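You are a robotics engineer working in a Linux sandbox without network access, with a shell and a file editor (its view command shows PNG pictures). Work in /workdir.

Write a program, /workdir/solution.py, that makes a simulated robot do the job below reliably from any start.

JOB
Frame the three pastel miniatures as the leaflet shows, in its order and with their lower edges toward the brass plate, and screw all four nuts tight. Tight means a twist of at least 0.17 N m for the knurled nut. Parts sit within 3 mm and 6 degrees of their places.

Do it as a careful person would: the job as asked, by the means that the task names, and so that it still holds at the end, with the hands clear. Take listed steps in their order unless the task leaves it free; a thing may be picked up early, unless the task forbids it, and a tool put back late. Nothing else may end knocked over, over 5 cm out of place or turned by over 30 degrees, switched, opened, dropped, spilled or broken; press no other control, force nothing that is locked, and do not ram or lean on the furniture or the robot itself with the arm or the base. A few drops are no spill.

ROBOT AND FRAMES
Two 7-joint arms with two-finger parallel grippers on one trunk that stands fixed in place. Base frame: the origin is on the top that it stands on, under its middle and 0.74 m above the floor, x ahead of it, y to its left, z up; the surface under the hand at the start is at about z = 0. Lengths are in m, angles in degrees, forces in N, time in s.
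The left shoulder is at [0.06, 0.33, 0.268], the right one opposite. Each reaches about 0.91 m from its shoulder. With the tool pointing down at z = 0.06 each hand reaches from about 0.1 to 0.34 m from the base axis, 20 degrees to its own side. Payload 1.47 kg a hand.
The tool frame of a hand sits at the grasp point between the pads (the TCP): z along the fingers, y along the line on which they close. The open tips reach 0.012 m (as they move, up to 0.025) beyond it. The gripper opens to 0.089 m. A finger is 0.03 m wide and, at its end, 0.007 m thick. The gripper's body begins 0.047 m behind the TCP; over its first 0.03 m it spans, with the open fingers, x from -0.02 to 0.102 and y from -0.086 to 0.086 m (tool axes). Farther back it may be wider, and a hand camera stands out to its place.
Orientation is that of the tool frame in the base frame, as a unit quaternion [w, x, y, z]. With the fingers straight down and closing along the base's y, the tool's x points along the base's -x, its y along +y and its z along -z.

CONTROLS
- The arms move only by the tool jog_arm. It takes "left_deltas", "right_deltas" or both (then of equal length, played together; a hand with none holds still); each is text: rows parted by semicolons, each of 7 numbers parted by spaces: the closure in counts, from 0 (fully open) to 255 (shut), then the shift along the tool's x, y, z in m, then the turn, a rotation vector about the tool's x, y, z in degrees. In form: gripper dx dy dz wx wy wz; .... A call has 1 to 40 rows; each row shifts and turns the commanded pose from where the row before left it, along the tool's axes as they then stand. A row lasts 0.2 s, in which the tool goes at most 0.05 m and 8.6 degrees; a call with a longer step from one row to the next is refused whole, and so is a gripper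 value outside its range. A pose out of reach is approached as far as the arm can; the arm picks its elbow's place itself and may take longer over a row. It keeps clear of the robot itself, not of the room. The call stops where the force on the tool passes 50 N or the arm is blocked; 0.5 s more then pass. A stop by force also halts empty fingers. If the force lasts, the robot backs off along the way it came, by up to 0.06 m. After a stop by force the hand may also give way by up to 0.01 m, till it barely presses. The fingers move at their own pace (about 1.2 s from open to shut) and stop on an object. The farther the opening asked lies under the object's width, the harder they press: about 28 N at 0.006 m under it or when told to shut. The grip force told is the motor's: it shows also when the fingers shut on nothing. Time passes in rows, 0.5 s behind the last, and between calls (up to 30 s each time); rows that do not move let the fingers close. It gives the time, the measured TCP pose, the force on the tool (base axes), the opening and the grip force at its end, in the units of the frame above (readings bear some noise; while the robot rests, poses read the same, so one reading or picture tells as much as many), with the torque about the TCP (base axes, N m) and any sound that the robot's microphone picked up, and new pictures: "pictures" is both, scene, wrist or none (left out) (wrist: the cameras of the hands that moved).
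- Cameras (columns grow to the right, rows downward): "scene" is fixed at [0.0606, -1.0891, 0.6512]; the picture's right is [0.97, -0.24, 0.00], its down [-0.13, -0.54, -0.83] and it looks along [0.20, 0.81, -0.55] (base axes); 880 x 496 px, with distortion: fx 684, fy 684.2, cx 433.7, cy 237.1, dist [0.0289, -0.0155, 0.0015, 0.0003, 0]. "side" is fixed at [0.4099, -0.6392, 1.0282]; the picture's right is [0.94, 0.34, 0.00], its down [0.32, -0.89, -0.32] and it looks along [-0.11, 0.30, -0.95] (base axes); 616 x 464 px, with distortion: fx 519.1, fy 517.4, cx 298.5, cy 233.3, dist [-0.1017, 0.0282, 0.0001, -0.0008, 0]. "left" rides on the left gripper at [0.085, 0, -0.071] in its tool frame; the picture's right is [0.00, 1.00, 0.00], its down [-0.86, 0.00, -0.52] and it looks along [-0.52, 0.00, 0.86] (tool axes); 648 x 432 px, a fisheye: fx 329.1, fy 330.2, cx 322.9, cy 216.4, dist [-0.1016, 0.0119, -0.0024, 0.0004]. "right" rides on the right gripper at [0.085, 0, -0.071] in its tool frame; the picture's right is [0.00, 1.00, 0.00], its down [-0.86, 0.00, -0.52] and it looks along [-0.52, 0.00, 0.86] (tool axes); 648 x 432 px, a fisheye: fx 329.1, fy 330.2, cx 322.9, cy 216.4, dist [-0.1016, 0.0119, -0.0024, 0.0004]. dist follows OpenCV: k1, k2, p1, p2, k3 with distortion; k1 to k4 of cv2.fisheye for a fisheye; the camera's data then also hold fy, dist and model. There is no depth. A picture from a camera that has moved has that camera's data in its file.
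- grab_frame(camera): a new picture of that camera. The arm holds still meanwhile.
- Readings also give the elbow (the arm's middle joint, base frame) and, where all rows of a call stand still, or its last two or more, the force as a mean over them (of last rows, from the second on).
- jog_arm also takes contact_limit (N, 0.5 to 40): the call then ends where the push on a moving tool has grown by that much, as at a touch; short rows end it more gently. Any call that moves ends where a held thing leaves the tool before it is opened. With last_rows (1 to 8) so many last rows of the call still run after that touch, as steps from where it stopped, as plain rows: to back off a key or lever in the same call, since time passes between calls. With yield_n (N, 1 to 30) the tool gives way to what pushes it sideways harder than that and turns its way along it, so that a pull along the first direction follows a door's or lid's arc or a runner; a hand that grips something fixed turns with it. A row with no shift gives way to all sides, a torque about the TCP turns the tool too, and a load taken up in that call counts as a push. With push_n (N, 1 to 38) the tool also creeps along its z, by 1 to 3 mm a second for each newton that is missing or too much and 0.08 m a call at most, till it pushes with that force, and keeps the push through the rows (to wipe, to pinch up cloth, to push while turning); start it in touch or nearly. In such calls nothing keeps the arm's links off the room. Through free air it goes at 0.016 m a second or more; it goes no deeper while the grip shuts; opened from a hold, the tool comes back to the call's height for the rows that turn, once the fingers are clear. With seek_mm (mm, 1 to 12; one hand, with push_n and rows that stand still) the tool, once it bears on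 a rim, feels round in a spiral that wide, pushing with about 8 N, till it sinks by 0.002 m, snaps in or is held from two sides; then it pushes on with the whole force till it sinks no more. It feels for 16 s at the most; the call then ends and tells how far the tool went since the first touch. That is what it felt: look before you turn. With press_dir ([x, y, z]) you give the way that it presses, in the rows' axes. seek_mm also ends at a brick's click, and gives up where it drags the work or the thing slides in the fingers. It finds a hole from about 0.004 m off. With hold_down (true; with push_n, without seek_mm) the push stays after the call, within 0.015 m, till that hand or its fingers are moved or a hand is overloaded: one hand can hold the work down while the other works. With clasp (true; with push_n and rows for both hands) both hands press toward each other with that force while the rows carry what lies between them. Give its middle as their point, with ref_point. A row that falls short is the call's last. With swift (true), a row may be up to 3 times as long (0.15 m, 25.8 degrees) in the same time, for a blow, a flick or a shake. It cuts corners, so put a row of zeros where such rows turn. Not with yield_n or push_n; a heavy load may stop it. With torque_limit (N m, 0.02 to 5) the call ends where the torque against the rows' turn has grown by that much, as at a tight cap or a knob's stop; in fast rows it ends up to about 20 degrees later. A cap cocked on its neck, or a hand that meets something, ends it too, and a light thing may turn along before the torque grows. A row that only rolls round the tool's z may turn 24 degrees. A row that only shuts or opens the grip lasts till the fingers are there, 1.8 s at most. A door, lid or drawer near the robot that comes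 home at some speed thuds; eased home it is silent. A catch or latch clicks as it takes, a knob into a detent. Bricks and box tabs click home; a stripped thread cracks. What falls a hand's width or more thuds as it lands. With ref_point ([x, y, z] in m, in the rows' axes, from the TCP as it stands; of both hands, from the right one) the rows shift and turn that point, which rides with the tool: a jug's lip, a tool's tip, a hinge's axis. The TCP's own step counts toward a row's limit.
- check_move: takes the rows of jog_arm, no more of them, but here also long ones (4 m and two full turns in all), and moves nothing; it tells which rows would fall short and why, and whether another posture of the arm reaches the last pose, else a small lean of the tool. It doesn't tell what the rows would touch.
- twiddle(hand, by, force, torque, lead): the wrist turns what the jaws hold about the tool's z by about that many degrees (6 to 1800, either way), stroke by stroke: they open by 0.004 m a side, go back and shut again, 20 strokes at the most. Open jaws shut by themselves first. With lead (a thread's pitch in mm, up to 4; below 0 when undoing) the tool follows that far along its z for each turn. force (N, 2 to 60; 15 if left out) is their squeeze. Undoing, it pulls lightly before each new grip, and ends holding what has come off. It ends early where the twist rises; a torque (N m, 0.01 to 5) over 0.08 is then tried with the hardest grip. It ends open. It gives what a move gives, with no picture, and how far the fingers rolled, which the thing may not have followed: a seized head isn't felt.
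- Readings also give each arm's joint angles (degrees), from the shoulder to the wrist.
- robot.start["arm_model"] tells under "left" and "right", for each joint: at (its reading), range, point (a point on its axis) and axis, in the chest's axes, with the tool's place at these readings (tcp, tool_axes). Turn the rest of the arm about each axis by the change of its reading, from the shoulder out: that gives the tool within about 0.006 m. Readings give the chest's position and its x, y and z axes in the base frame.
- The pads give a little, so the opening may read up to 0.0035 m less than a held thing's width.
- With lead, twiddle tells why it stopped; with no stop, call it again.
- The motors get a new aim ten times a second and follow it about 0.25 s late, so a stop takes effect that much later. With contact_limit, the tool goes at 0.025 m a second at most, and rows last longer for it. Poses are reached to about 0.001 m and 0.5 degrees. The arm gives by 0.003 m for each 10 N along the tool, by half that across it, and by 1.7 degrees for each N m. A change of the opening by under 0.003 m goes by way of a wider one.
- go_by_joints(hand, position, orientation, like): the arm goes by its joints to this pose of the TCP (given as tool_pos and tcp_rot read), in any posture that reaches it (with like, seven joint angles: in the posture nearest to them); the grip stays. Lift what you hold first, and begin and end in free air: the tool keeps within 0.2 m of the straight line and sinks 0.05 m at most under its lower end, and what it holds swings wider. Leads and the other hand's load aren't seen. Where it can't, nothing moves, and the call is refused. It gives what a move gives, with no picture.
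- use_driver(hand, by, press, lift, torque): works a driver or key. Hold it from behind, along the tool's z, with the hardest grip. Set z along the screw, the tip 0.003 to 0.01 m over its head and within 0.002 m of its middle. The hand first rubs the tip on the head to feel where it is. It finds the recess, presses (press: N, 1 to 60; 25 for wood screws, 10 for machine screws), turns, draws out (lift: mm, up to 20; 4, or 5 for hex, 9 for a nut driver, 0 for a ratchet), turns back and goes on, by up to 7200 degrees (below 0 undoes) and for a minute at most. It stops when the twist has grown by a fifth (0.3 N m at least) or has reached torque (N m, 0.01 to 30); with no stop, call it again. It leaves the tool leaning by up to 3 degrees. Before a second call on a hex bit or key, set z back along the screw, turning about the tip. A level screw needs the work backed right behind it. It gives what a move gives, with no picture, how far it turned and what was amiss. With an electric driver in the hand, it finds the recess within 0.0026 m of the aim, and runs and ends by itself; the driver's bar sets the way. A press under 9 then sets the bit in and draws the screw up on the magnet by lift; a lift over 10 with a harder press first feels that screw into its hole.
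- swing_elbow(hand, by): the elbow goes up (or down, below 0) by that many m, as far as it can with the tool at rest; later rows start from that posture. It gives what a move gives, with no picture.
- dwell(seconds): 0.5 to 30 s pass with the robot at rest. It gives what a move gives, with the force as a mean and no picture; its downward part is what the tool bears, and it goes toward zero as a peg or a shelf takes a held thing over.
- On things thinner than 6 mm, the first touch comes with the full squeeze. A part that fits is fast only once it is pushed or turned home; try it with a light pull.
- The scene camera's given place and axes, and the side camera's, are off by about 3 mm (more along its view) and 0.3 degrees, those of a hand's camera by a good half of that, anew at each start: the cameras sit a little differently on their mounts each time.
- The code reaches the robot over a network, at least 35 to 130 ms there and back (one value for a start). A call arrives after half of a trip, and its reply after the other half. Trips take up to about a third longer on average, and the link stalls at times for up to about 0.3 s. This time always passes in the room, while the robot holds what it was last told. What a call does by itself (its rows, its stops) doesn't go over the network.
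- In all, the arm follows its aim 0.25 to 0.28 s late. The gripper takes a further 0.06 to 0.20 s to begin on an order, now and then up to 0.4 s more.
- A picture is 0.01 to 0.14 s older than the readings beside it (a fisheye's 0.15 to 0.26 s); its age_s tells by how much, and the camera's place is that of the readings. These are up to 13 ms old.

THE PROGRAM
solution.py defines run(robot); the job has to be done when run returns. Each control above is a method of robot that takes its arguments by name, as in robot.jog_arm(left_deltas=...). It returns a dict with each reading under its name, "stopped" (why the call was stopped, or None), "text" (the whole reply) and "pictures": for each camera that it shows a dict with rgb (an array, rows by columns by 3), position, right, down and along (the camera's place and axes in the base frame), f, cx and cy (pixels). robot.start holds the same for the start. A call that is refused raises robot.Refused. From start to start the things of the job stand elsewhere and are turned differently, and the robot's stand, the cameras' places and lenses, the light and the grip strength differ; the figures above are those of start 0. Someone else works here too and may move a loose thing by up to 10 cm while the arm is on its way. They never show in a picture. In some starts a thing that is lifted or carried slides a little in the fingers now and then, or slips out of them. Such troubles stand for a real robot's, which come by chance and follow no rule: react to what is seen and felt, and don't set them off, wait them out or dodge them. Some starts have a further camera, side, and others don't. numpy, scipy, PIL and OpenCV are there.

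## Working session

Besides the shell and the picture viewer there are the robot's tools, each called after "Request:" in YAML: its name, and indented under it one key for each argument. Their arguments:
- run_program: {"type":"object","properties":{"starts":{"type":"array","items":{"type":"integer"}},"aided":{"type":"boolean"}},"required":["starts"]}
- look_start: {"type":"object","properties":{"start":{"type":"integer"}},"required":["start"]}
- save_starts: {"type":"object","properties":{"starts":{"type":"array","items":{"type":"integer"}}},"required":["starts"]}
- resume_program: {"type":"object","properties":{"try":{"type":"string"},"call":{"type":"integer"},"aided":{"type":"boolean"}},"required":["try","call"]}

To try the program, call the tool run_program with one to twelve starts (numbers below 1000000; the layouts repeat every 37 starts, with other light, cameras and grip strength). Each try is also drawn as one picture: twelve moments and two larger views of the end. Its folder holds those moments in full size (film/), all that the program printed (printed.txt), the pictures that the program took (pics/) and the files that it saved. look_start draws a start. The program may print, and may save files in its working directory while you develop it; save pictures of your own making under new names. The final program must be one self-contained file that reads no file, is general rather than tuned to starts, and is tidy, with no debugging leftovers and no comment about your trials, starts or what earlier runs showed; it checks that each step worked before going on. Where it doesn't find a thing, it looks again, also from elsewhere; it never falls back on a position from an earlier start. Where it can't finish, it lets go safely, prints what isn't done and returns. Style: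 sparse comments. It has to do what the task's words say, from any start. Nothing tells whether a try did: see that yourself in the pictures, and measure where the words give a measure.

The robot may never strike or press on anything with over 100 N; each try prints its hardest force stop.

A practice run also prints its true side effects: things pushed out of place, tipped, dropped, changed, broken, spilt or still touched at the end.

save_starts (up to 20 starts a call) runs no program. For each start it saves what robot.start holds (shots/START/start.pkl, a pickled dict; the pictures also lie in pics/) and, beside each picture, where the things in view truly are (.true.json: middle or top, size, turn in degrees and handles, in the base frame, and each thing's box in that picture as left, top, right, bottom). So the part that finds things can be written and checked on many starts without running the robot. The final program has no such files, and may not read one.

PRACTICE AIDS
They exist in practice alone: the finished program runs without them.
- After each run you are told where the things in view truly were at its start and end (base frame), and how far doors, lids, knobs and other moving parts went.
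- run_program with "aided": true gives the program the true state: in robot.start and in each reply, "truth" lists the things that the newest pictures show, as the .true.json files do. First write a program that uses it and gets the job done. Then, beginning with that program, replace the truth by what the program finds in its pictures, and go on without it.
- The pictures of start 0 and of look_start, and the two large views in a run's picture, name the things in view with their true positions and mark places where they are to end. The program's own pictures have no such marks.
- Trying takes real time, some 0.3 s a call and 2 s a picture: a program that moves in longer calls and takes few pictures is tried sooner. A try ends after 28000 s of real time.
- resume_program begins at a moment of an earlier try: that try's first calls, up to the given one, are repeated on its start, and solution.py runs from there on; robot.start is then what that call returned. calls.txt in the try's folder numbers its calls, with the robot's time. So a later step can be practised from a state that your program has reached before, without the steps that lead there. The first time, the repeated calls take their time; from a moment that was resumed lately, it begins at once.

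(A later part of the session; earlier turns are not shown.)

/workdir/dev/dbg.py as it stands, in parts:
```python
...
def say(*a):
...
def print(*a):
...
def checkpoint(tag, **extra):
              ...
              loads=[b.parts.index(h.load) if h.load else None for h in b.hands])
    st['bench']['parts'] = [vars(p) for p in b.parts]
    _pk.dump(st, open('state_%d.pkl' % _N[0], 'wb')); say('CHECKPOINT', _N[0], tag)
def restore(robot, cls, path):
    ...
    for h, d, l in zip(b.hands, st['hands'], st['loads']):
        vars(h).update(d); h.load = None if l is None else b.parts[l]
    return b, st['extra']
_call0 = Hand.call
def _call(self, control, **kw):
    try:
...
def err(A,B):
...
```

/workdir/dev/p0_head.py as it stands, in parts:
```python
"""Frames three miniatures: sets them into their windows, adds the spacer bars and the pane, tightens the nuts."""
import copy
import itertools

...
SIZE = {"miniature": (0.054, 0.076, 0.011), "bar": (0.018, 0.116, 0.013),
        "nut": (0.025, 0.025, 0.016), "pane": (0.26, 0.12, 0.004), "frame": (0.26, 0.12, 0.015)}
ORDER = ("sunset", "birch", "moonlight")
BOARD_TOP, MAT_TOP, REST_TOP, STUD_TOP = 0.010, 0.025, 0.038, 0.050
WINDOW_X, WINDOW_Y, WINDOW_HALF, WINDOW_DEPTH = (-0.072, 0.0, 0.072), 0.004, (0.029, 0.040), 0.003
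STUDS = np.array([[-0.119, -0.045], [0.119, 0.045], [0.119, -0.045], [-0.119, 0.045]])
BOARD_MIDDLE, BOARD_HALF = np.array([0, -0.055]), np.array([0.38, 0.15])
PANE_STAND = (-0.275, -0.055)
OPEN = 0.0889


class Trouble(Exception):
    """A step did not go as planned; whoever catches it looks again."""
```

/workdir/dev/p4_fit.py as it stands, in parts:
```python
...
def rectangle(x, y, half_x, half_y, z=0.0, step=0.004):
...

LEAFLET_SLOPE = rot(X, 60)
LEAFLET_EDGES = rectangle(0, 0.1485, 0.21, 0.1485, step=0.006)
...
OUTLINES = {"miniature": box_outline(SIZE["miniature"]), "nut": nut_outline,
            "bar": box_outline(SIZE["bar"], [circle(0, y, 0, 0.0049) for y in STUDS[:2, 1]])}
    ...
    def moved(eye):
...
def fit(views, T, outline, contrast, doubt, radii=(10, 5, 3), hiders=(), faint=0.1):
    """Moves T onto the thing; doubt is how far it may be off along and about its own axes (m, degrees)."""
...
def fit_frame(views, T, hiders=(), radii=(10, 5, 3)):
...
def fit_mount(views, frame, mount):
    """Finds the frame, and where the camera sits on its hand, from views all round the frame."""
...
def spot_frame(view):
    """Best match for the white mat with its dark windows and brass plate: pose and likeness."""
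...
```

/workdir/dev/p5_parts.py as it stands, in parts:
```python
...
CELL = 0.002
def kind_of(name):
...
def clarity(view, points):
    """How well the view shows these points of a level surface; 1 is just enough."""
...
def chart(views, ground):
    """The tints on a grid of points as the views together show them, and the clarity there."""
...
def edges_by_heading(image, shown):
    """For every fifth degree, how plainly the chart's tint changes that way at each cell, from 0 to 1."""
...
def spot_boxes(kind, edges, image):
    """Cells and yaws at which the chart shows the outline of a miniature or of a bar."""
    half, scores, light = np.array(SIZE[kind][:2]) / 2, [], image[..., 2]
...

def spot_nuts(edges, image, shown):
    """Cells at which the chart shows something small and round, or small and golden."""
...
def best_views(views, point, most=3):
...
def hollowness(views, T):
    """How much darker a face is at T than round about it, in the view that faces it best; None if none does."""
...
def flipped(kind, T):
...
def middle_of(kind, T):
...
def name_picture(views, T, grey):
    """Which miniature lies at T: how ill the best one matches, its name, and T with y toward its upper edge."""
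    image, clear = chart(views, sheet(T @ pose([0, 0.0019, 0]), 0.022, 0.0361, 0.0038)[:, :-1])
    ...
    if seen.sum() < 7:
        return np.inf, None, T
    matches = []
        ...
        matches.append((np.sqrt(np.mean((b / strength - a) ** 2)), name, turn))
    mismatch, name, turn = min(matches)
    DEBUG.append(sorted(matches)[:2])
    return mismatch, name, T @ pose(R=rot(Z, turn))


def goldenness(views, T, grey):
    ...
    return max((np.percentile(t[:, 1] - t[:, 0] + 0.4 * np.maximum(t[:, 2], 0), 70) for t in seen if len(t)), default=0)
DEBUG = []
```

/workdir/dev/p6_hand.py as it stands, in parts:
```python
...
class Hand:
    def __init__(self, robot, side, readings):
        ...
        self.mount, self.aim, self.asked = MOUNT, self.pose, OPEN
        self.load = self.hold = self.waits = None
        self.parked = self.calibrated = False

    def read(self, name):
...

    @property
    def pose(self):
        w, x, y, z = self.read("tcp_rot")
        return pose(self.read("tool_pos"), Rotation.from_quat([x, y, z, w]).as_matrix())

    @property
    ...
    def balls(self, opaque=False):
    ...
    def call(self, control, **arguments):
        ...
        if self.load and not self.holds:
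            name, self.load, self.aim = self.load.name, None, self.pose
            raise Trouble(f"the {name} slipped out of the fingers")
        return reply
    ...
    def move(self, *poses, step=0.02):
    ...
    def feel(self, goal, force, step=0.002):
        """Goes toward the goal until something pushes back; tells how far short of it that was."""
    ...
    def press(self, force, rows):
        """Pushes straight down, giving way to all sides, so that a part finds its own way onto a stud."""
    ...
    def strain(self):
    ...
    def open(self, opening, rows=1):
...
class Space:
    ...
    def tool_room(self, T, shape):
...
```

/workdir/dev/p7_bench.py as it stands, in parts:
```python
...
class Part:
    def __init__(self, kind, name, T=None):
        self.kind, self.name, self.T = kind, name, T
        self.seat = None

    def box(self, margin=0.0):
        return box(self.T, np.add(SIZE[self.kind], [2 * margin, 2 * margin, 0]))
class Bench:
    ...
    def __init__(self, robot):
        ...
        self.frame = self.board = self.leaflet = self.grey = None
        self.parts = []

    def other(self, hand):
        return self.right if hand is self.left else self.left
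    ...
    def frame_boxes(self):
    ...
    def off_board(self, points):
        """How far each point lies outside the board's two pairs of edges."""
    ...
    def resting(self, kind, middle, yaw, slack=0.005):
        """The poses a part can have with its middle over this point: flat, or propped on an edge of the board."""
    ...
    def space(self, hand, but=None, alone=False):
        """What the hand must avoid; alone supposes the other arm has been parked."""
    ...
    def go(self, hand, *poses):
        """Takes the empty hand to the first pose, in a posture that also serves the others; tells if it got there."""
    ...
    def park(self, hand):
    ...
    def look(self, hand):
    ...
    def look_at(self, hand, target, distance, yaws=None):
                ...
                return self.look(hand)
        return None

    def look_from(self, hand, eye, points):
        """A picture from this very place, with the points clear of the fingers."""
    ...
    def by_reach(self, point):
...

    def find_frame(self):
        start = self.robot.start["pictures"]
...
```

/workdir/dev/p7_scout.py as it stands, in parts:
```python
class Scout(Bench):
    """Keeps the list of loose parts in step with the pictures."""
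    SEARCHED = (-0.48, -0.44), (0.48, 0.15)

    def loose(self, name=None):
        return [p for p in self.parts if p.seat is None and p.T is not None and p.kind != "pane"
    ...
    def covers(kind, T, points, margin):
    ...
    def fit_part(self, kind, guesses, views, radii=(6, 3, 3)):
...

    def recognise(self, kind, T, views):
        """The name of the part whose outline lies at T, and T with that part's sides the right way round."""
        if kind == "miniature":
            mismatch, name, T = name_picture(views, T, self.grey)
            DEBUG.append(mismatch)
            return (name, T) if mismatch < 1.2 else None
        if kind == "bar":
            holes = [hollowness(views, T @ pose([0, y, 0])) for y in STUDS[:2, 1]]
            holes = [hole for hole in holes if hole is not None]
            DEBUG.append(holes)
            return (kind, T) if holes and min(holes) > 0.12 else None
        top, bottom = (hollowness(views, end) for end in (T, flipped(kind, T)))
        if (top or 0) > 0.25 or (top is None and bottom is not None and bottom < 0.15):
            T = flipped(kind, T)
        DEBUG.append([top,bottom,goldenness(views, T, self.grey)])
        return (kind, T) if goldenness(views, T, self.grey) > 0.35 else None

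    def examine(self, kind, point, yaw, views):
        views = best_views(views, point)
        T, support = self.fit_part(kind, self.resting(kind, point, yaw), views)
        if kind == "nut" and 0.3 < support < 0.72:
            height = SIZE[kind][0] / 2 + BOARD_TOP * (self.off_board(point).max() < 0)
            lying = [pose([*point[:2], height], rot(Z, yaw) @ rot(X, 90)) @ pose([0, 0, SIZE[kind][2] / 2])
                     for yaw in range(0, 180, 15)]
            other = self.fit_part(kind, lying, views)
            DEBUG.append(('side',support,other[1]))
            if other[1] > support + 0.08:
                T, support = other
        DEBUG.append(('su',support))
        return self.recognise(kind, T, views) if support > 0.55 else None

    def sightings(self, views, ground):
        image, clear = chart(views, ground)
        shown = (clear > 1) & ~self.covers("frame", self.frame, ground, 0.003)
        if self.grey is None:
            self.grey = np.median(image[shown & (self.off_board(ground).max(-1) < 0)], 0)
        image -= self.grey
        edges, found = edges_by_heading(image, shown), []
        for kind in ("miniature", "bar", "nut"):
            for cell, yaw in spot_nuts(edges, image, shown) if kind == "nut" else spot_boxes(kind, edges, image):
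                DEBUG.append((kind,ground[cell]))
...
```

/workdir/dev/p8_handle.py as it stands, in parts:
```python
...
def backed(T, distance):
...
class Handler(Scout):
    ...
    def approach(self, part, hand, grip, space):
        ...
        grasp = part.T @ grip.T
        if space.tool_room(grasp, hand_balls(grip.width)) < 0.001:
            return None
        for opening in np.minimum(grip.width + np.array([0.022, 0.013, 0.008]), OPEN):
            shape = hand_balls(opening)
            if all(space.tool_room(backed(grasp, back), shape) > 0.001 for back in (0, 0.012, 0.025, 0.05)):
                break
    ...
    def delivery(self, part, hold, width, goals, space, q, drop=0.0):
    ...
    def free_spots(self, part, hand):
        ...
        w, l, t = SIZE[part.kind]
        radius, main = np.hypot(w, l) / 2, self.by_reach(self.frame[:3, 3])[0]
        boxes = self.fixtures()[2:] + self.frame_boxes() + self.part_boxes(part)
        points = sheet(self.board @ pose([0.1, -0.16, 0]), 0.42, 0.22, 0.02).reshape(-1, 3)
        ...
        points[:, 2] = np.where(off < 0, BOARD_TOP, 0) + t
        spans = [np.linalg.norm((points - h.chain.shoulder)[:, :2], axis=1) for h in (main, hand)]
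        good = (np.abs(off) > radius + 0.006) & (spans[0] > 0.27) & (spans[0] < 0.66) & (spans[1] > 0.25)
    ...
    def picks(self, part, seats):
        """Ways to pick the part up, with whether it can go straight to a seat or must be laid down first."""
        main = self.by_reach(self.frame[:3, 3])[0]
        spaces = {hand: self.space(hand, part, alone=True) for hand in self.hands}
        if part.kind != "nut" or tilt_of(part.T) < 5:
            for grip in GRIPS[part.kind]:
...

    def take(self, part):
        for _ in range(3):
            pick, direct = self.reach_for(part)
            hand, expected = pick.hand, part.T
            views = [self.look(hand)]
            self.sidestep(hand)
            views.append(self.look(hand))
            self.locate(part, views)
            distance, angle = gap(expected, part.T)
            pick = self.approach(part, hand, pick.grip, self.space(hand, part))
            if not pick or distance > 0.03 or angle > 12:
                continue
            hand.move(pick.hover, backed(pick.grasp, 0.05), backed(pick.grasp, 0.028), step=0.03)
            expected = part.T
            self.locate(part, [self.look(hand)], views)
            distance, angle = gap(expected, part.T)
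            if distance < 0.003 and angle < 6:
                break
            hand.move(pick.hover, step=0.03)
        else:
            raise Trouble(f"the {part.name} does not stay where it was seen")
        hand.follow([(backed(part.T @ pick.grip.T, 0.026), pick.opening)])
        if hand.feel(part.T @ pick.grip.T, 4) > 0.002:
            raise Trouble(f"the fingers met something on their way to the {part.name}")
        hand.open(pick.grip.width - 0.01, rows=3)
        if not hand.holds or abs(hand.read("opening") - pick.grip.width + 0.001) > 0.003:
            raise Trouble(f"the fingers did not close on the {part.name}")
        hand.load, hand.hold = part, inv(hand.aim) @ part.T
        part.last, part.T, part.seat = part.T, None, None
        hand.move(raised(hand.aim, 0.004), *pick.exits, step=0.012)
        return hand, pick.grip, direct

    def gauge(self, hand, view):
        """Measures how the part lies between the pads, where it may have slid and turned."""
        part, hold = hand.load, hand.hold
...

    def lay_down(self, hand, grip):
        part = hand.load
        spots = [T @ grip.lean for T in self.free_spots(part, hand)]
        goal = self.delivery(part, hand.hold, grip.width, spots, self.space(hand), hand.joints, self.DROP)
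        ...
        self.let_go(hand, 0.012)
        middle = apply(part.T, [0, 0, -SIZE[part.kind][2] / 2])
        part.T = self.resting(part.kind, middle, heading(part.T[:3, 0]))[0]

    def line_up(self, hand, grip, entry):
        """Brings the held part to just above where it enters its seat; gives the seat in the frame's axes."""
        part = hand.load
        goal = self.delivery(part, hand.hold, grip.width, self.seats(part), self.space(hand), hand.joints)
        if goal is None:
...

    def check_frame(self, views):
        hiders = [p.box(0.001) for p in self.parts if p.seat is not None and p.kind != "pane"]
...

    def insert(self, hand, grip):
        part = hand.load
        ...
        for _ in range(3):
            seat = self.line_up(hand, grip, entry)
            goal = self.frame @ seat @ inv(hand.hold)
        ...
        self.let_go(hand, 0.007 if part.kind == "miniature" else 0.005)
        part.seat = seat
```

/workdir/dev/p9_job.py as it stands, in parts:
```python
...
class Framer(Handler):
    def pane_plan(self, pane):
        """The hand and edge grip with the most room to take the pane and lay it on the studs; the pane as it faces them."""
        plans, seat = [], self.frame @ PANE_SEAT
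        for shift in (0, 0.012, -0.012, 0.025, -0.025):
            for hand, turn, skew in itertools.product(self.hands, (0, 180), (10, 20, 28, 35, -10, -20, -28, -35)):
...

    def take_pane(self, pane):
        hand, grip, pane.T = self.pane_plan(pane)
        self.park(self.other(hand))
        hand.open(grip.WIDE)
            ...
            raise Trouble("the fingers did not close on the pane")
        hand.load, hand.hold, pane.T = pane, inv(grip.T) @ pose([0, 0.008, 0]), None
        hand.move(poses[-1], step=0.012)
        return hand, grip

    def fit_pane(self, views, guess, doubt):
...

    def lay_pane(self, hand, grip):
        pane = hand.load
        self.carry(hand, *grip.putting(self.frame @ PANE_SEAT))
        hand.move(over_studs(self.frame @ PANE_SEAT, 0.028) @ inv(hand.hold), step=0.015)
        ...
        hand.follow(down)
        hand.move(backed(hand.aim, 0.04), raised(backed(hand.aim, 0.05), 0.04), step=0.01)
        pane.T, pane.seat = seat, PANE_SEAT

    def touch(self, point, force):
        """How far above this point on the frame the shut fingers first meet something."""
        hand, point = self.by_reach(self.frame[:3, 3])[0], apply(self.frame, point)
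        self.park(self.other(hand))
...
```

View /workdir/v/a.png

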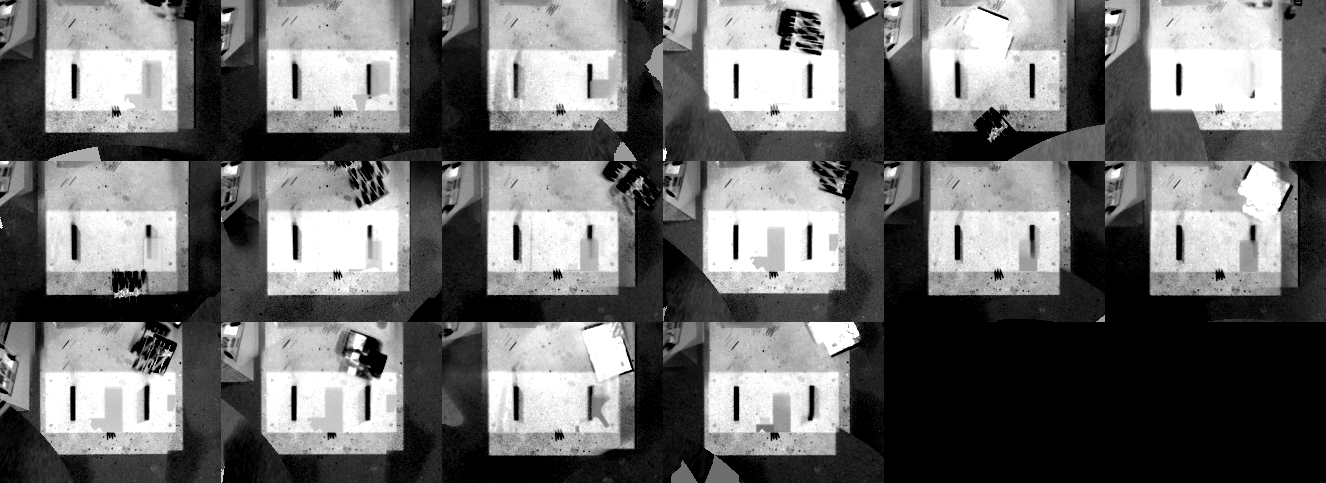

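```bash
cd /workdir && cp -r dev dev_bak1 && python3 - <<'E'
import re
def sub(path, old, new, count=1):
    s=open(path).read(); assert old in s, (path, old[:60]); open(path,'w').write(s.replace(old,new,count))
def cut(path, start, end, new):
    s=open(path).read(); i=s.index(start); j=s.index(end,i) if end else len(s); open(path,'w').write(s[:i]+new+s[j:])

sub('dev/p0_head.py','import copy\n','import contextlib\nimport copy\n')
sub('dev/p0_head.py','OPEN = 0.0889\n','OPEN = 0.0889\nTHREAD_PITCH, THREAD_TURNS, TWIST = 0.001, 6, 0.24\n')

# p4: board outline
sub('dev/p4_fit.py','LEAFLET_SLOPE = rot','''BOARD_EDGES = rectangle(*BOARD_MIDDLE, *BOARD_HALF, BOARD_TOP, 0.012)


def board_outline(eye):
    return BOARD_EDGES


LEAFLET_SLOPE = rot''')

# p5: drop debugging
p='dev/p5_parts.py'
sub(p,'''    mismatch, name, turn = min(matches)
    DEBUG.append(sorted(matches)[:2])
    return mismatch, name, T @ pose(R=rot(Z, turn))
''','''    (mismatch, name, turn), (second, _, _) = sorted(matches)[:2]
    return (name, T @ pose(R=rot(Z, turn))) if mismatch < min(1.6, 0.7 * second) else None
''')
sub(p,'return np.inf, None, T','return None')
sub(p,'"""Which miniature lies at T: how ill the best one matches, its name, and T with y toward its upper edge."""','"""Which miniature lies at T, if any: its name, and T with y toward its upper edge."""')
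sub(p,'DEBUG = []\n','')
sub(p,'shows the outline of a miniature or of a bar','shows the outline of a miniature, a bar or the pane')

# p6: slip leaves the part where it was lost
sub('dev/p6_hand.py','''            name, self.load, self.aim = self.load.name, None, self.pose
            raise Trouble(f"the {name} slipped out of the fingers")''','''            part, self.load, self.aim = self.load, None, self.pose
            part.T = self.pose @ self.hold
            raise Trouble(f"the {part.name} slipped out of the fingers")''')
sub('dev/p6_hand.py','self.load = self.hold = self.waits = None\n        self.parked = self.calibrated = False','self.load = self.hold = self.grip = self.waits = None\n        self.parked = False')

p='dev/p7_bench.py'
cut(p,'    def find_frame(self):',None,'''    def glances(self):
        """The pictures of the start, then new ones from higher up and turned aside."""
        start = self.robot.start["pictures"]
        for name in sorted(start, key=lambda name: name not in ("left", "right")):
            view = View(start[name])
            view.blank(np.vstack([hand.balls() for hand in self.hands]))
            yield view
        for hand in self.hands:
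            place, yaw = hand.aim[:3, 3] + 0.07 * Z, heading(hand.aim[:3, 0])
            for turn in (0, 60, 120, -60, -120):
                if self.go(hand, pose(place, downward(yaw + turn))):
                    yield self.look(hand)

    def find_frame(self):
        for view in self.glances():
            likeness, T = spot_frame(view)
            if likeness > 0.6:
                T, support = fit_frame([view], T, radii=(6, 3))
                if support > 0.8:
                    self.frame, self.board = T, level(T, 0)
                    return
        raise Trouble("the frame is not in sight")

    def check_frame(self, views):
        hiders = [p.box(0.001) for p in self.parts if p.T is not None and p.kind != "pane"] + self.frame_boxes()[1:]
        hiders += [box(raised(h.pose @ h.hold, 0.001), np.add(SIZE[h.load.kind], 0.002)) for h in self.hands
                   if h.load and h.load.kind != "pane"]
        T, support = fit_frame(views, self.frame, hiders, (6, 3, 3))
        if support < 0.6:
            T, support = fit_frame(views, T, hiders, (20, 12, 6, 3))
        if support < 0.6:
            likeness, T = spot_frame(views[0])
            T, support = fit_frame(views, T, hiders) if likeness > 0.4 else (T, 0)
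            if support < 0.6 or gap(T, self.frame)[1] > 90:
                raise Trouble("the frame cannot be made out")
        distance, angle = gap(T, self.frame)
        self.frame = T
        for part in self.parts:
            if part.seat is not None:
                part.T = T @ part.seat
        if distance > 0.012 or angle > 6:
            raise Trouble("the frame has moved")

    def calibrate(self, hand):
        """Measures the frame from all round it, and with it the place of this hand's camera."""
        self.park(self.other(hand))
        outward, views = heading(self.frame[:3, 3] - hand.chain.shoulder), []
        for farther in (0, 0.05):
            for turn, x, distance in ((-140, 0.05, 0.19), (-70, -0.05, 0.24), (0, 0, 0.17), (70, 0.05, 0.24),
                                      (140, -0.05, 0.19)):
                yaws = outward + turn * np.array([1, 0.8, 0.6])
                views += filter(None, [self.look_at(hand, apply(self.frame, [x, 0, 0]), distance + farther, yaws)])
            frame, mount, support = fit_mount(views, self.frame, hand.mount)
            if len(views) >= 3 and support > 0.75:
                self.frame, hand.mount = frame, mount
                return views
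            with contextlib.suppress(Trouble):
                self.check_frame(views[-1:])
            views = []
        raise Trouble("the frame could not be measured")

    def measure_fixtures(self, views):
        board, support = fit(views, level(self.frame, 0), board_outline, other_colour, [0.01, 0.01, 0, 0, 0, 3])
        if support > 0.55:
            self.board = board
        tries = [fit(views, self.board @ pose([x, 0.12, 0.006]), leaflet_outline, whiter_inside,
                     [0.01, 0.01, 0, 0, 0, 2], (16, 8, 4), faint=0.06) for x in np.linspace(-0.06, 0.06, 7)]
        leaflet, support = max(tries, key=lambda found: found[1])
        if support > 0.75:
            self.leaflet = leaflet
''')
sub(p,'''        self.parts = []

    def other''','''        self.pane = Part("pane", "pane")
        self.parts, self.failed = [self.pane], []

    @property
    def main(self):
        return self.by_reach(self.frame[:3, 3])[0]

    @property
    def stand(self):
        """Where the pane lies while it is on its rests."""
        return self.board @ pose([*PANE_STAND, REST_TOP + SIZE["pane"][2]], rot(Z, -90))

    def other''')
sub(p,'''    def box(self, margin=0.0):''','''    @property
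    def middle(self):
        return middle_of(self.kind, self.T)

    def box(self, margin=0.0):''')

p='dev/p7_scout.py'
cut(p,'    def recognise',None,'''    def recognise(self, kind, T, views):
        """The name of the part whose outline lies at T, and T with that part's sides the right way round."""
        if kind == "miniature":
            return name_picture(views, T, self.grey)
        if kind == "bar":
            holes = [hollowness(views, T @ pose([0, y, 0])) for y in STUDS[:2, 1]]
            return (kind, T) if min((hole for hole in holes if hole is not None), default=0) > 0.12 else None
        top, bottom = (hollowness(views, end) for end in (T, flipped(kind, T)))
        if (top or 0) > 0.25 or (top is None and bottom is not None and bottom < 0.15):
            T = flipped(kind, T)
        return (kind, T) if goldenness(views, T, self.grey) > 0.35 else None

    def examine(self, kind, point, yaw, views, most=3):
        views, guesses = best_views(views, point, most), self.resting(kind, point, yaw)
        T, support = self.fit_part(kind, guesses, views)
        if kind == "nut" and 0.3 < support < 0.75:
            floor = middle_of(kind, min(guesses, key=tilt_of))[2] - SIZE[kind][2] / 2
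            if self.off_board(point).max() > 0:
                floor = 0.0
            lying = [pose([*point[:2], floor + SIZE[kind][0] / 2], rot(Z, turn) @ rot(X, 90))
                     @ pose([0, 0, SIZE[kind][2] / 2]) for turn in range(0, 180, 15)]
            other = self.fit_part(kind, lying, views)
            if other[1] > support + 0.08:
                T, support = other
        return self.recognise(kind, T, views) if support > 0.55 else None

    def sightings(self, views, ground):
        image, clear = chart(views, ground)
        shown = (clear > 1) & ~self.covers("frame", self.frame, ground, 0.003)
        if self.grey is None:
            self.grey = np.median(image[shown & (self.off_board(ground).max(-1) < 0)], 0)
        image -= self.grey
        edges, found = edges_by_heading(image, shown), []
        for kind in ("miniature", "bar", "nut"):
            for cell, yaw in spot_nuts(edges, image, shown) if kind == "nut" else spot_boxes(kind, edges, image):
                seen = shown[cell] and self.examine(kind, ground[cell], yaw + heading(self.board[:3, 0]), views)
                if seen:
                    found.append(Part(kind, *seen))
                    shown &= ~self.covers(kind, seen[1], ground, 0.007)
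        return found

    def is_gone(self, part, views):
        corners = apply(part.T, rectangle(0, 0, *np.array(SIZE[part.kind][:2]) / 2 + 0.004)[:, 0])
        return (max(clarity(view, corners).min() for view in views) > 4
                and not self.examine(part.kind, part.middle, heading(part.T[:3, 0]), views))

    def notice(self, views, point=None, radius=0.15, but=None):
        """Brings the list up to date from new pictures: everywhere, or round a point."""
        if not views:
            return
        middle, radius = (np.zeros(2), 1) if point is None else (apply(inv(self.board), point)[:2], radius)
        seen = self.sightings(views, self.ground(middle - radius, middle + radius))
        for part in self.loose():
            named = [other for other in seen if other.name == part.name]
            same = [other for other in named if np.linalg.norm((other.middle - part.middle)[:2]) < 0.015
                    or part.kind == "miniature"]
            seen = [other for other in seen if other not in same]
            if part is but:
                continue
            if same:
                part.T = same[0].T
            elif self.is_gone(part, views):
                self.parts.remove(part)
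        self.parts += seen

    def locate(self, part, fresh, earlier=()):
        """Measures a part anew; the fresh pictures must show it by themselves, in case it has just been moved."""
        kind, before = part.kind, part.T
        T, support = self.fit_part(kind, [before], fresh, (10, 5, 3))
        if support > 0.55:
            middle = middle_of(kind, T)
            for views in (fresh + list(earlier), fresh):
                name, T = self.examine(kind, middle, heading(before[:3, 0]), views, 6) or (None, T)
                if name == part.name and np.linalg.norm((middle_of(kind, T) - middle)[:2]) < 0.003:
                    part.T = T @ pose(R=rot(Z, heading(T[:3, :3].T @ before[:3, 0]))) if kind == "nut" else T
                    return
        raise Trouble(f"the {part.name} is not where it was seen")

    def look_round(self, point):
        """Pictures of a place from three sides."""
        point, views = np.r_[point[:2], 0.02], []
        for hand in self.by_reach(point):
            self.park(self.other(hand))
            outward = heading(point - hand.chain.shoulder)
            for side in (60, 180, -60):
                eyes = (point + rot(Z, outward + side + turn) @ [out, 0, up]
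                        for out, up in ((0.085, 0.19), (0.06, 0.26)) for turn in (0, 30, -30))
                views += itertools.islice(filter(None, (self.look_from(hand, eye, point[None]) for eye in eyes)), 1)
            if len(views) > 1:
                break
        self.notice(views, point, 0.2)
        return views

    def tour(self, hand, places, distance):
        places = [place for place in apply(self.board, [[x, y, 0] for x, y in places]) if self.by_reach(place)[0] is hand]
        if places:
            self.park(self.other(hand))
        return list(filter(None, (self.look_at(hand, place, distance) for place in places)))

    def search(self, closely):
        places = itertools.product((-0.36, -0.18, 0, 0.18, 0.36), (-0.32, -0.16, 0.02)) if closely else self.OVERVIEW
        places, distance = list(places), 0.2 if closely else 0.3
        self.notice([view for hand in self.hands for view in self.tour(hand, places, distance)])

    def find(self, name):
        for closely in (False, True):
            if not self.loose(name):
                self.search(closely)
        if not self.loose(name):
            raise Trouble(f"no loose {name} is to be seen")
        return self.loose(name)

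    def find_pane(self, views):
        """Measures the pane where it was last known; failing that, wherever its faint outline shows."""
        def measured(T):
            return fit(best_views(views, T[:3, 3], 4), T, pane_outline, other_colour, [0.01, 0.01, 0, 0, 0, 4], faint=0.04)

        T, support = measured(self.pane.T)
        if support < 0.45:
            ground = sheet(level(self.pane.T, self.stand[2, 3]), 0.28, 0.28, CELL)
            image, clear = chart(views, ground)
            spots = spot_boxes("pane", edges_by_heading(image * np.float32([4, 2, 2]), clear > 1), image)
            T, support = max((measured(pose(ground[cell], rot(Z, yaw + heading(self.pane.T[:3, 0]))))
                              for cell, yaw in spots), key=lambda found: found[1], default=(T, 0))
        if support >= 0.45:
            self.pane.T = T
        return support >= 0.45

    def survey(self):
        self.find_frame()
        self.pane.T, views = self.stand, []
        for hand in self.other(self.main), self.main:
            views += self.calibrate(hand)
            self.measure_fixtures(views)
            self.pane.T = self.stand
            views += self.tour(hand, self.OVERVIEW, 0.28)
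        self.notice(views)
        self.find_pane(views)
        if any(len(self.loose(name)) < count for name, count in NEEDED.items()):
            self.search(closely=True)
''')
sub(p,'''(0.48, 0.15)
''','''(0.48, 0.15)
    OVERVIEW = (-0.33, -0.04), (-0.25, -0.26), (0, -0.2), (0.28, -0.26), (0.3, -0.01)
''')
sub('dev/p0_head.py','BOARD_TOP, MAT','NEEDED = {**dict.fromkeys(ORDER, 1), "bar": 2, "pane": 0, "nut": 4}\nBOARD_TOP, MAT')
sub('dev/p0_head.py','"pane": 0, ','')

p='dev/p8_handle.py'
cut(p,'    def check_frame(self, views):','    def insert','')
sub(p,'''        radius, main = np.hypot(w, l) / 2, self.by_reach(self.frame[:3, 3])[0]
''','''        radius = np.hypot(w, l) / 2
''')
sub(p,'for h in (main, hand)]','for h in (self.main, hand)]')
sub(p,'''        main = self.by_reach(self.frame[:3, 3])[0]
        spaces = {hand: self.space(hand, part, alone=True) for hand in self.hands}
''','''        main, spaces = self.main, {hand: self.space(hand, part, alone=True) for hand in self.hands}
''')
sub(p,'''        if space.tool_room(grasp, hand_balls(grip.width)) < 0.001:
            return None
''','''        if space.tool_room(grasp, hand_balls(grip.width)) < 0.001:
            return None
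        if any(distance < 0.006 and angle < 20 for distance, angle in (gap(grasp, T) for T in self.failed)):
            return None
''')
cut(p,'    def take(self, part):','    def gauge','''    def take(self, part):
        """Picks the part up; gives the hand, and whether it can go straight to a seat."""
        earlier = self.look_round(part.middle) if part.kind == "nut" and tilt_of(part.T) > 5 else []
        if part not in self.parts:
            raise Trouble(f"the {part.name} is not where it was seen")
        pick, direct = self.reach_for(part)
        hand, grip, planned = pick.hand, pick.grip, part.T
        views = [self.look(hand)]
        self.sidestep(hand)
        views.append(self.look(hand))
        self.locate(part, views, earlier)
        self.notice(views, part.middle, 0.13, but=part)
        pick, expected = self.approach(part, hand, grip, self.space(hand, part)), part.T
        if not pick or gap(planned, expected)[1] > 25:
            raise Trouble(f"the {part.name} needs another grip")
        hand.open(pick.opening)
        hand.move(pick.hover, backed(pick.grasp, 0.05), backed(pick.grasp, 0.028), step=0.03)
        self.locate(part, [self.look(hand)], views + earlier)
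        if np.linalg.norm(part.middle - middle_of(part.kind, expected)) > 0.003 or gap(expected, part.T)[1] > 10:
            raise Trouble(f"the {part.name} is not where it was seen")
        grasp = part.T @ grip.T
        self.failed.append(grasp)
        hand.move(backed(grasp, 0.026))
        if hand.feel(grasp, 4) > 0.002:
            raise Trouble(f"the fingers met something on their way to the {part.name}")
        hand.open(grip.width - 0.01, rows=3)
        if not hand.holds or abs(hand.read("opening") - grip.width + 0.001) > 0.003:
            raise Trouble(f"the fingers did not close on the {part.name}")
        self.failed.pop()
        hand.load, hand.hold, hand.grip, part.T = part, inv(hand.aim) @ part.T, grip, None
        hand.move(raised(hand.aim, 0.004), *pick.exits, step=0.012)
        return hand, direct

''')
sub(p,'''    def lay_down(self, hand, grip):
        part = hand.load
''','''    def lay_down(self, hand):
        part, grip = hand.load, hand.grip
''')
sub(p,'''        middle = apply(part.T, [0, 0, -SIZE[part.kind][2] / 2])
        part.T = self.resting(part.kind, middle, heading(part.T[:3, 0]))[0]
''','''        part.T = self.resting(part.kind, part.middle, heading(part.T[:3, 0]))[0]
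''')
sub(p,'def line_up(self, hand, grip, entry):','def line_up(self, hand, entry):')
sub(p,'self.delivery(part, hand.hold, grip.width, self.seats(part)','self.delivery(part, hand.hold, hand.grip.width, self.seats(part)')
sub(p,'def insert(self, hand, grip):','def insert(self, hand):')
sub(p,'self.line_up(hand, grip, entry)','self.line_up(hand, entry)')
sub(p,'''        part.seat = seat
''','''        part.seat = seat
        self.check_seats(hand)
        if part.seat is None:
            raise Trouble(f"the {part.name} does not lie in its seat")

    def sits(self, part, views):
        hiders = [p.box() for p in self.parts if p.T is not None and p is not part and p.kind != "pane"]
        T, support = fit(views, part.T, OUTLINES[part.kind], other_colour, [0.003, 0.003, 0, 0, 0, 3], (6, 3, 3),
                         hiders + self.frame_boxes())
        if part.kind == "miniature":
            name, T = name_picture(views, T, self.grey) or (None, T)
            support *= name == part.name
        distance, angle = gap(T, part.T)
        return support > 0.55 and distance < 0.003 and angle < 5

    def check_seats(self, hand):
        """Looks the frame over; a part that does not show in its seat from two sides counts as loose again."""
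        doubted = [p for p in self.parts if p.seat is not None and p.kind in ("miniature", "bar")]
        for x, distance in ((0, 0.19), (0.06, 0.22), (-0.06, 0.22)):
            view = self.look_at(hand, apply(self.frame, [x, 0, 0]), distance)
            if view:
                self.check_frame([view])
                doubted = [part for part in doubted if not self.sits(part, [view])]
                if not doubted:
                    return
        for part in doubted:
            part.seat = None

    def screw_on(self, hand):
        nut = hand.load
        for _ in range(3):
            seat = self.line_up(hand, 0)
            goal, free = self.frame @ seat @ inv(hand.hold), hand.strain()
            hand.feel(raised(goal, -0.006), 5)
            hand.press(5, 6)
            if hand.pose[2, 3] < goal[2, 3] - 0.001:
                break
            # A nut that the thread has caught holds the hand back.
            hand.move(raised(hand.aim, 0.004))
            if hand.strain()[2] < free[2] - 0.9:
                hand.move(raised(hand.aim, -0.004))
                break
            hand.move(self.above(nut, self.frame @ seat) @ inv(hand.hold), step=0.01)
        else:
            raise Trouble("the nut does not go onto its stud")
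        middle = middle_of("nut", hand.pose @ hand.hold)
        hand.open(SIZE["nut"][0] + 0.009, rows=3)
        nut.seat = raised(seat, SIZE["bar"][2] + SIZE["pane"][2] - STUD_TOP + MAT_TOP)
        nut.T = self.frame @ nut.seat
        hand.move(self.over_nut(middle, self.entered(nut), heading(hand.aim[:3, 0])), step=0.003)
        self.tighten(hand, nut)

    @staticmethod
    def entered(nut):
        return nut.T[2, 3] + THREAD_TURNS * THREAD_PITCH

    @staticmethod
    def over_nut(middle, top, yaw):
        return pose([*middle[:2], top - SIZE["nut"][2] + 0.004 + reach(SIZE["nut"][0])], downward(yaw))

    def tighten(self, hand, nut):
        rolled, stopped = 0, ""
        while not stopped and rolled < 360 * (THREAD_TURNS + 2):
            reply = hand.call("twiddle", hand=hand.side, by=float(np.clip(360 * THREAD_TURNS - rolled, 180, 900)),
                              force=15, torque=TWIST, lead=1000 * THREAD_PITCH)
            rolled, stopped = rolled + max(reply["fingers rolled"], 30), reply["stopped"] or ""
        hand.aim, hand.asked = hand.pose, hand.read("opening")
        hand.move(raised(hand.aim, 0.06), step=0.015)
        nut.tight = "rose to the torque" in stopped and rolled > 360 * (THREAD_TURNS - 1)
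        if not nut.tight:
            raise Trouble(f"the nut is not tight after {rolled / 360:.1f} turns ({stopped or 'no rise of the twist'})")
''')
sub('dev/p7_bench.py','        self.seat = None\n','        self.seat, self.tight = None, False\n')

p='dev/p9_job.py'
s=open(p).read()
s=re.sub(r"\n +(say|checkpoint)\(.*","",s); open(p,'w').write(s)
sub(p,'''    def pane_plan(self, pane):
        """The hand and edge grip with the most room to take the pane and lay it on the studs; the pane as it faces them."""
        plans, seat = [], self.frame @ PANE_SEAT
''','''    def pane_plan(self):
        """The hand and grip with the most room to take the pane to the studs, and the pane as it faces them."""
        plans, pane, seat = [], self.pane, self.frame @ PANE_SEAT
''')
sub(p,'''    def take_pane(self, pane):
        hand, grip, pane.T = self.pane_plan(pane)
''','''    def take_pane(self):
        pane, views = self.pane, []
        for point in apply(pane.T, [[0, 0, 0], [0.08, 0, 0], [-0.08, 0, 0]]):
            hand = self.by_reach(point)[0]
            self.park(self.other(hand))
            views += filter(None, [self.look_at(hand, point, 0.2)])
        self.notice(views, pane.middle, 0.22)
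        if not self.find_pane(views):
            self.find_pane(self.look_round(pane.middle)) or self.fail("the pane is not to be seen")
        hand, grip, pane.T = self.pane_plan()
''')
sub(p,'''        if not self.find_pane(views):
            self.find_pane(self.look_round(pane.middle)) or self.fail("the pane is not to be seen")
''','''        if not self.find_pane(views) and not self.find_pane(self.look_round(pane.middle)):
            raise Trouble("the pane is not to be seen")
''')
sub(p,'''        hand.load, hand.hold, pane.T = pane, inv(grip.T) @ pose([0, 0.008, 0]), None
        hand.move(poses[-1], step=0.012)
        return hand, grip
''','''        hand.load, hand.hold, hand.grip, pane.T = pane, inv(grip.T) @ pose([0, 0.008, 0]), grip, None
        hand.move(poses[-1], step=0.012)
        return hand
''')
sub(p,'''    def lay_pane(self, hand, grip):
        pane = hand.load
''','''    def lay_pane(self, hand):
        pane, grip = hand.load, hand.grip
''')
sub(p,'''        hand.move(backed(hand.aim, 0.04), raised(backed(hand.aim, 0.05), 0.04), step=0.01)
        pane.T, pane.seat = seat, PANE_SEAT
''','''        pane.T = seat
        self.withdraw(hand)
        toucher, height = self.touch(PANE_SEAT[:3, 3], 5)
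        self.withdraw(toucher)
        if abs(height) > 0.0025:
            raise Trouble("the pane does not lie on the bars")
        pane.seat = PANE_SEAT
''')
sub(p,'hand, point = self.by_reach(self.frame[:3, 3])[0], apply(self.frame, point)','hand, point = self.main, apply(self.frame, point)')
s=open(p).read()+'''
    def withdraw(self, hand):
        """Backs the empty hand out from between the parts, and up."""
        if hand.holds:
            hand.open(hand.read("opening") + 0.012, rows=2)
        if hand.pose[2, 3] < 0.1:
            with contextlib.suppress(Trouble):
                hand.move(backed(hand.aim, 0.024), step=0.01)
            hand.move(raised(hand.aim, 0.045), step=0.015)

    def empty_hands(self):
        for hand in self.hands:
            if hand.load:
                with contextlib.suppress(Trouble):
                    hand.move(self.above(hand.load, hand.aim @ hand.hold) @ inv(hand.hold), step=0.012)
                    self.lay_down(hand)
            with contextlib.suppress(Trouble):
                self.withdraw(hand)

    def mount(self, name):
        """Puts one more part of this name in its place, looking and trying again when something goes wrong."""
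        seated = len(self.seated(name))
        for attempt in range(10):
            part = None
            try:
                if name == "pane":
                    self.lay_pane(self.take_pane())
                    return
                known = self.find(name)
                part = known[attempt // 3 % len(known)]
                hand, direct = self.take(part)
                if not direct:
                    self.lay_down(hand)
                    continue
                self.screw_on(hand) if name == "nut" else self.insert(hand)
                return
            except Trouble as trouble:
                print(f"Trying again: {trouble}.")
                self.empty_hands()
                if part in self.loose():
                    self.look_round(part.middle)
                if len(self.seated(name)) > seated:
                    return
        raise Trouble(f"the {name} could not be put in")

    def seated(self, name):
        return [p for p in self.parts if p.name == name and p.seat is not None]

    def assemble(self):
        self.survey()
        for name in (*ORDER, "bar", "bar", "pane", "nut", "nut", "nut", "nut"):
            self.mount(name)


def run(robot):
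    framer = Framer(robot)
    try:
        framer.assemble()
    except Trouble as trouble:
        print(f"Stopped: {trouble}.")
        framer.empty_hands()
    framer.park(framer.main)
'''
open(p,'w').write(s)
E
cat > dev/trace.py <<'E'

def _wrap(cls,name,after=None,before=None):
    f=getattr(cls,name)
    def g(self,*a,**k):
        if before: before(self,*a,**k)
        try: r=f(self,*a,**k)
        except Trouble as e:
            if not getattr(e,'told',0): say('TROUBLE in',name,e); e.told=1
            raise
        if after: after(self,r,*a,**k)
        return r
    g.__name__='_g'; g.__code__=g.__code__.replace(co_name='_g'); setattr(cls,name,g)
def _true(kind,T):
    c=[t for t in _TRUTH.get('now',[]) if kind_of({'spacer':'bar','knurled':'nut','acrylic':'pane'}.get(t['name'].split()[0],t['name'].split()[0]))==kind]
    if not c or T is None: return ''
    m=middle_of(kind,T); t=min(c,key=lambda t:np.linalg.norm(m-t['centre'])); return 'off %s yaw %.0f/%.0f tilt %.0f/%d'%((1000*(m-t['centre'])).round(1),heading(T[:3,0]),t['yaw'],tilt_of(T),t['tilt'])
_wrap(Framer,'mount',before=lambda s,n:say('MOUNT',n),after=lambda s,r,n:checkpoint('mounted '+n))
_wrap(Scout,'survey',after=lambda s,r:(say('PANE',err(s.pane.T,s.stand),'BOARD',err(s.board,level(s.frame,0)),s.leaflet is not None),checkpoint('surveyed')))
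_wrap(Scout,'notice',after=lambda s,r,*a,**k:say('  loose',' '.join('%s%s%s'%(p.name[:3],(1000*p.middle).round().astype(int),'t%.0f'%tilt_of(p.T) if tilt_of(p.T)>1 else '') for p in s.loose())))
_wrap(Scout,'locate',after=lambda s,r,p,*a:say('  located',p.name,_true(p.kind,p.T)))
_wrap(Scout,'find_pane',after=lambda s,r,*a:say('  pane found',r,_true('pane',s.pane.T)))
_wrap(Handler,'take',after=lambda s,r,p:say('TOOK',p.name,r[0].side,r[0].grip.pitch,'%.1f'%r[0].grip.cost,r[1]))
_wrap(Handler,'gauge',before=lambda s,h,v:setattr(h,'h0',h.hold),after=lambda s,r,h,v:say('  gauged',err(h.pose@h.hold,h.pose@h.h0),_true(h.load.kind,h.pose@h.hold)))
_wrap(Handler,'sits',after=lambda s,r,p,v:r or say('  NOT SITTING',p.name,_true(p.kind,p.T)))
_wrap(Framer,'watch_pane',before=lambda s,h:setattr(h,'h0',h.hold),after=lambda s,r,h:say('  watched',err(h.pose@h.hold,h.pose@h.h0),_true('pane',h.pose@h.hold)))
_wrap(Framer,'hook_pane',after=lambda s,r,*a:say('HOOKED',r))
_wrap(Framer,'take_pane',after=lambda s,r:(say('TOOK pane',r.side,r.grip.skew),checkpoint('pane held')))
_wrap(Framer,'touch',after=lambda s,r,*a:say('TOUCH height',r[1]))
for _n in ('insert','screw_on','lay_down','lay_pane','look_round','check_seats'): _wrap(Framer,_n,before=lambda s,*a,_n=_n:say('  >',_n))
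_run0=run
def run(robot):
    try: _run0(robot)
    except Exception: say('CRASH',_tb.format_exc()); _b.print('CRASH',_tb.format_exc()[-300:])
    say('END real %.0fs'%(_time.time()-_T0))
E
python3 - <<'E'
s=open('/workdir/dev/dbg.py').read()
s=s.replace("st['bench']['parts'] = [vars(p) for p in b.parts]","st['bench']['parts'] = [vars(p) for p in b.parts]; st['bench'].pop('pane')\n    for d in st['hands']: g = d['grip']; d['grip'] = g and (type(g).__name__, vars(g))")
s=s.replace("        vars(h).update(d); h.load = None if l is None else b.parts[l]\n","        vars(h).update(d); h.load = None if l is None else b.parts[l]\n        if h.grip: g = object.__new__(globals()[h.grip[0]]); vars(g).update(h.grip[1]); h.grip = g\n    b.pane = [p for p in b.parts if p.kind == 'pane'][0]\n")
open('/workdir/dev/dbg.py','w').write(s)
E
cat > dev/sum.sh <<'E'
# sum.sh RUNGLOB : the story of each run
for d in /workdir/runs/$1; do echo "== $(basename $d)"; grep -E "^(TROUBLE|CRASH|PRINT|END|HOOKED|TOUCH|PANE|  NOT|${2:-zzz})" $d/log.txt | grep -v "^PRINT Trying" | cut -c1-${W:-170}; grep -c "^CHECKPOINT.*mounted" $d/log.txt; done
E
sh dev/mk.sh trace.py && wc -l solution.py
```

```text
2085 solution.py
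```

Request:
run_program:
  starts: [0,5]
  aided: true

```text
start 0: the program ran to its end; ended at 1325 s after 458 calls; force stops 0; side effects: none; picture: runs/025_start0/film.png
truly, at the start (base frame, m): sunset miniature middle [0.184, -0.234, 0.011], turned -121.0 degrees; birch miniature middle [0.252, -0.145, 0.016], turned -100.0 degrees; moonlight miniature middle [0.288, -0.25, 0.016], turned -90.0 degrees; spacer bar middle [0.444, -0.559, 0.017], turned -103.0 degrees; spacer bar middle [0.265, -0.446, 0.017], turned 31.0 degrees; acrylic pane middle [0.373, 0.025, 0.04], turned 0.0 degrees; knurled nut middle [0.441, -0.408, 0.018], turned -7.0 degrees; knurled nut middle [0.208, -0.348, 0.008], turned 40.0 degrees; knurled nut middle [0.192, -0.539, 0.008], turned -121.0 degrees; knurled nut middle [0.296, -0.593, 0.018], turned -168.0 degrees; frame back middle [0.428, -0.25, 0.03], turned -90.0 degrees; leaflet middle [0.643, -0.252, 0.133], turned -92.0 degrees; framing work board middle [0.373, -0.25, 0.019], turned -90.0 degrees
truly, at the end (base frame, m): sunset miniature middle [0.428, -0.179, 0.028], turned -91.0 degrees; birch miniature middle [0.427, -0.251, 0.028], turned -91.0 degrees; moonlight miniature middle [0.426, -0.322, 0.028], turned -91.0 degrees; spacer bar middle [0.424, -0.131, 0.031], turned 90.0 degrees; spacer bar middle [0.421, -0.369, 0.031], turned -90.0 degrees; acrylic pane middle [0.423, -0.249, 0.04], turned -91.0 degrees; knurled nut middle [0.38, -0.13, 0.05], turned -27.0 degrees; knurled nut middle [0.47, -0.132, 0.05], turned 19.0 degrees; knurled nut middle [0.377, -0.368, 0.05], turned -143.0 degrees; knurled nut middle [0.467, -0.37, 0.05], turned 175.0 degrees
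Trying again: the frame cannot be made out.

start 5: the program ran to its end; ended at 933 s after 713 calls; force stops 0; side effects: none; picture: runs/025_start5/film.png
truly, at the start (base frame, m): sunset miniature middle [0.311, -0.324, 0.011], turned -17.0 degrees; birch miniature middle [0.342, -0.183, 0.016], turned 126.0 degrees; moonlight miniature middle [0.456, -0.36, 0.016], turned 7.0 degrees; spacer bar middle [0.805, -0.407, 0.017], turned -42.0 degrees; spacer bar middle [0.735, -0.401, 0.017], turned -64.0 degrees; acrylic pane middle [0.317, -0.072, 0.04], turned 45.0 degrees; knurled nut middle [0.694, -0.572, 0.018], turned 12.0 degrees; knurled nut middle [0.643, -0.375, 0.018], turned 57.0 degrees; knurled nut middle [0.546, -0.544, 0.008], turned -130.0 degrees; knurled nut middle [0.617, -0.578, 0.018], turned -67.0 degrees; frame back middle [0.55, -0.228, 0.03], turned -45.0 degrees; framing work board middle [0.511, -0.267, 0.019], turned -45.0 degrees; leaflet middle [0.712, -0.088, 0.133], turned -47.0 degrees
truly, at the end (base frame, m): sunset miniature middle [0.473, -0.211, 0.031], turned -38.0 degrees; birch miniature middle [0.342, -0.183, 0.016], turned 126.0 degrees; moonlight miniature middle [0.456, -0.36, 0.016], turned 7.0 degrees; spacer bar middle [0.805, -0.407, 0.017], turned -42.0 degrees; spacer bar middle [0.735, -0.401, 0.017], turned -64.0 degrees; acrylic pane middle [0.317, -0.072, 0.04], turned 45.0 degrees; knurled nut middle [0.694, -0.572, 0.018], turned 12.0 degrees; knurled nut middle [0.643, -0.375, 0.018], turned 57.0 degrees; knurled nut middle [0.546, -0.544, 0.008], turned -130.0 degrees; knurled nut middle [0.617, -0.578, 0.018], turned -67.0 degrees
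Trying again: the sunset slipped out of the fingers.
Trying again: no loose sunset is to be seen.
Trying again: no loose sunset is to be seen.
Trying again: no loose sunset is to be seen.
Trying again: no loose sunset is to be seen.
Trying again: no loose sunset is to be seen.
Trying again: no loose sunset is to be seen.
Trying again: no loose sunset is to be seen.
Trying again: no loose sunset is to be seen.
Trying again: no loose sunset is to be seen.
Stopped: the sunset could not be put in.
```

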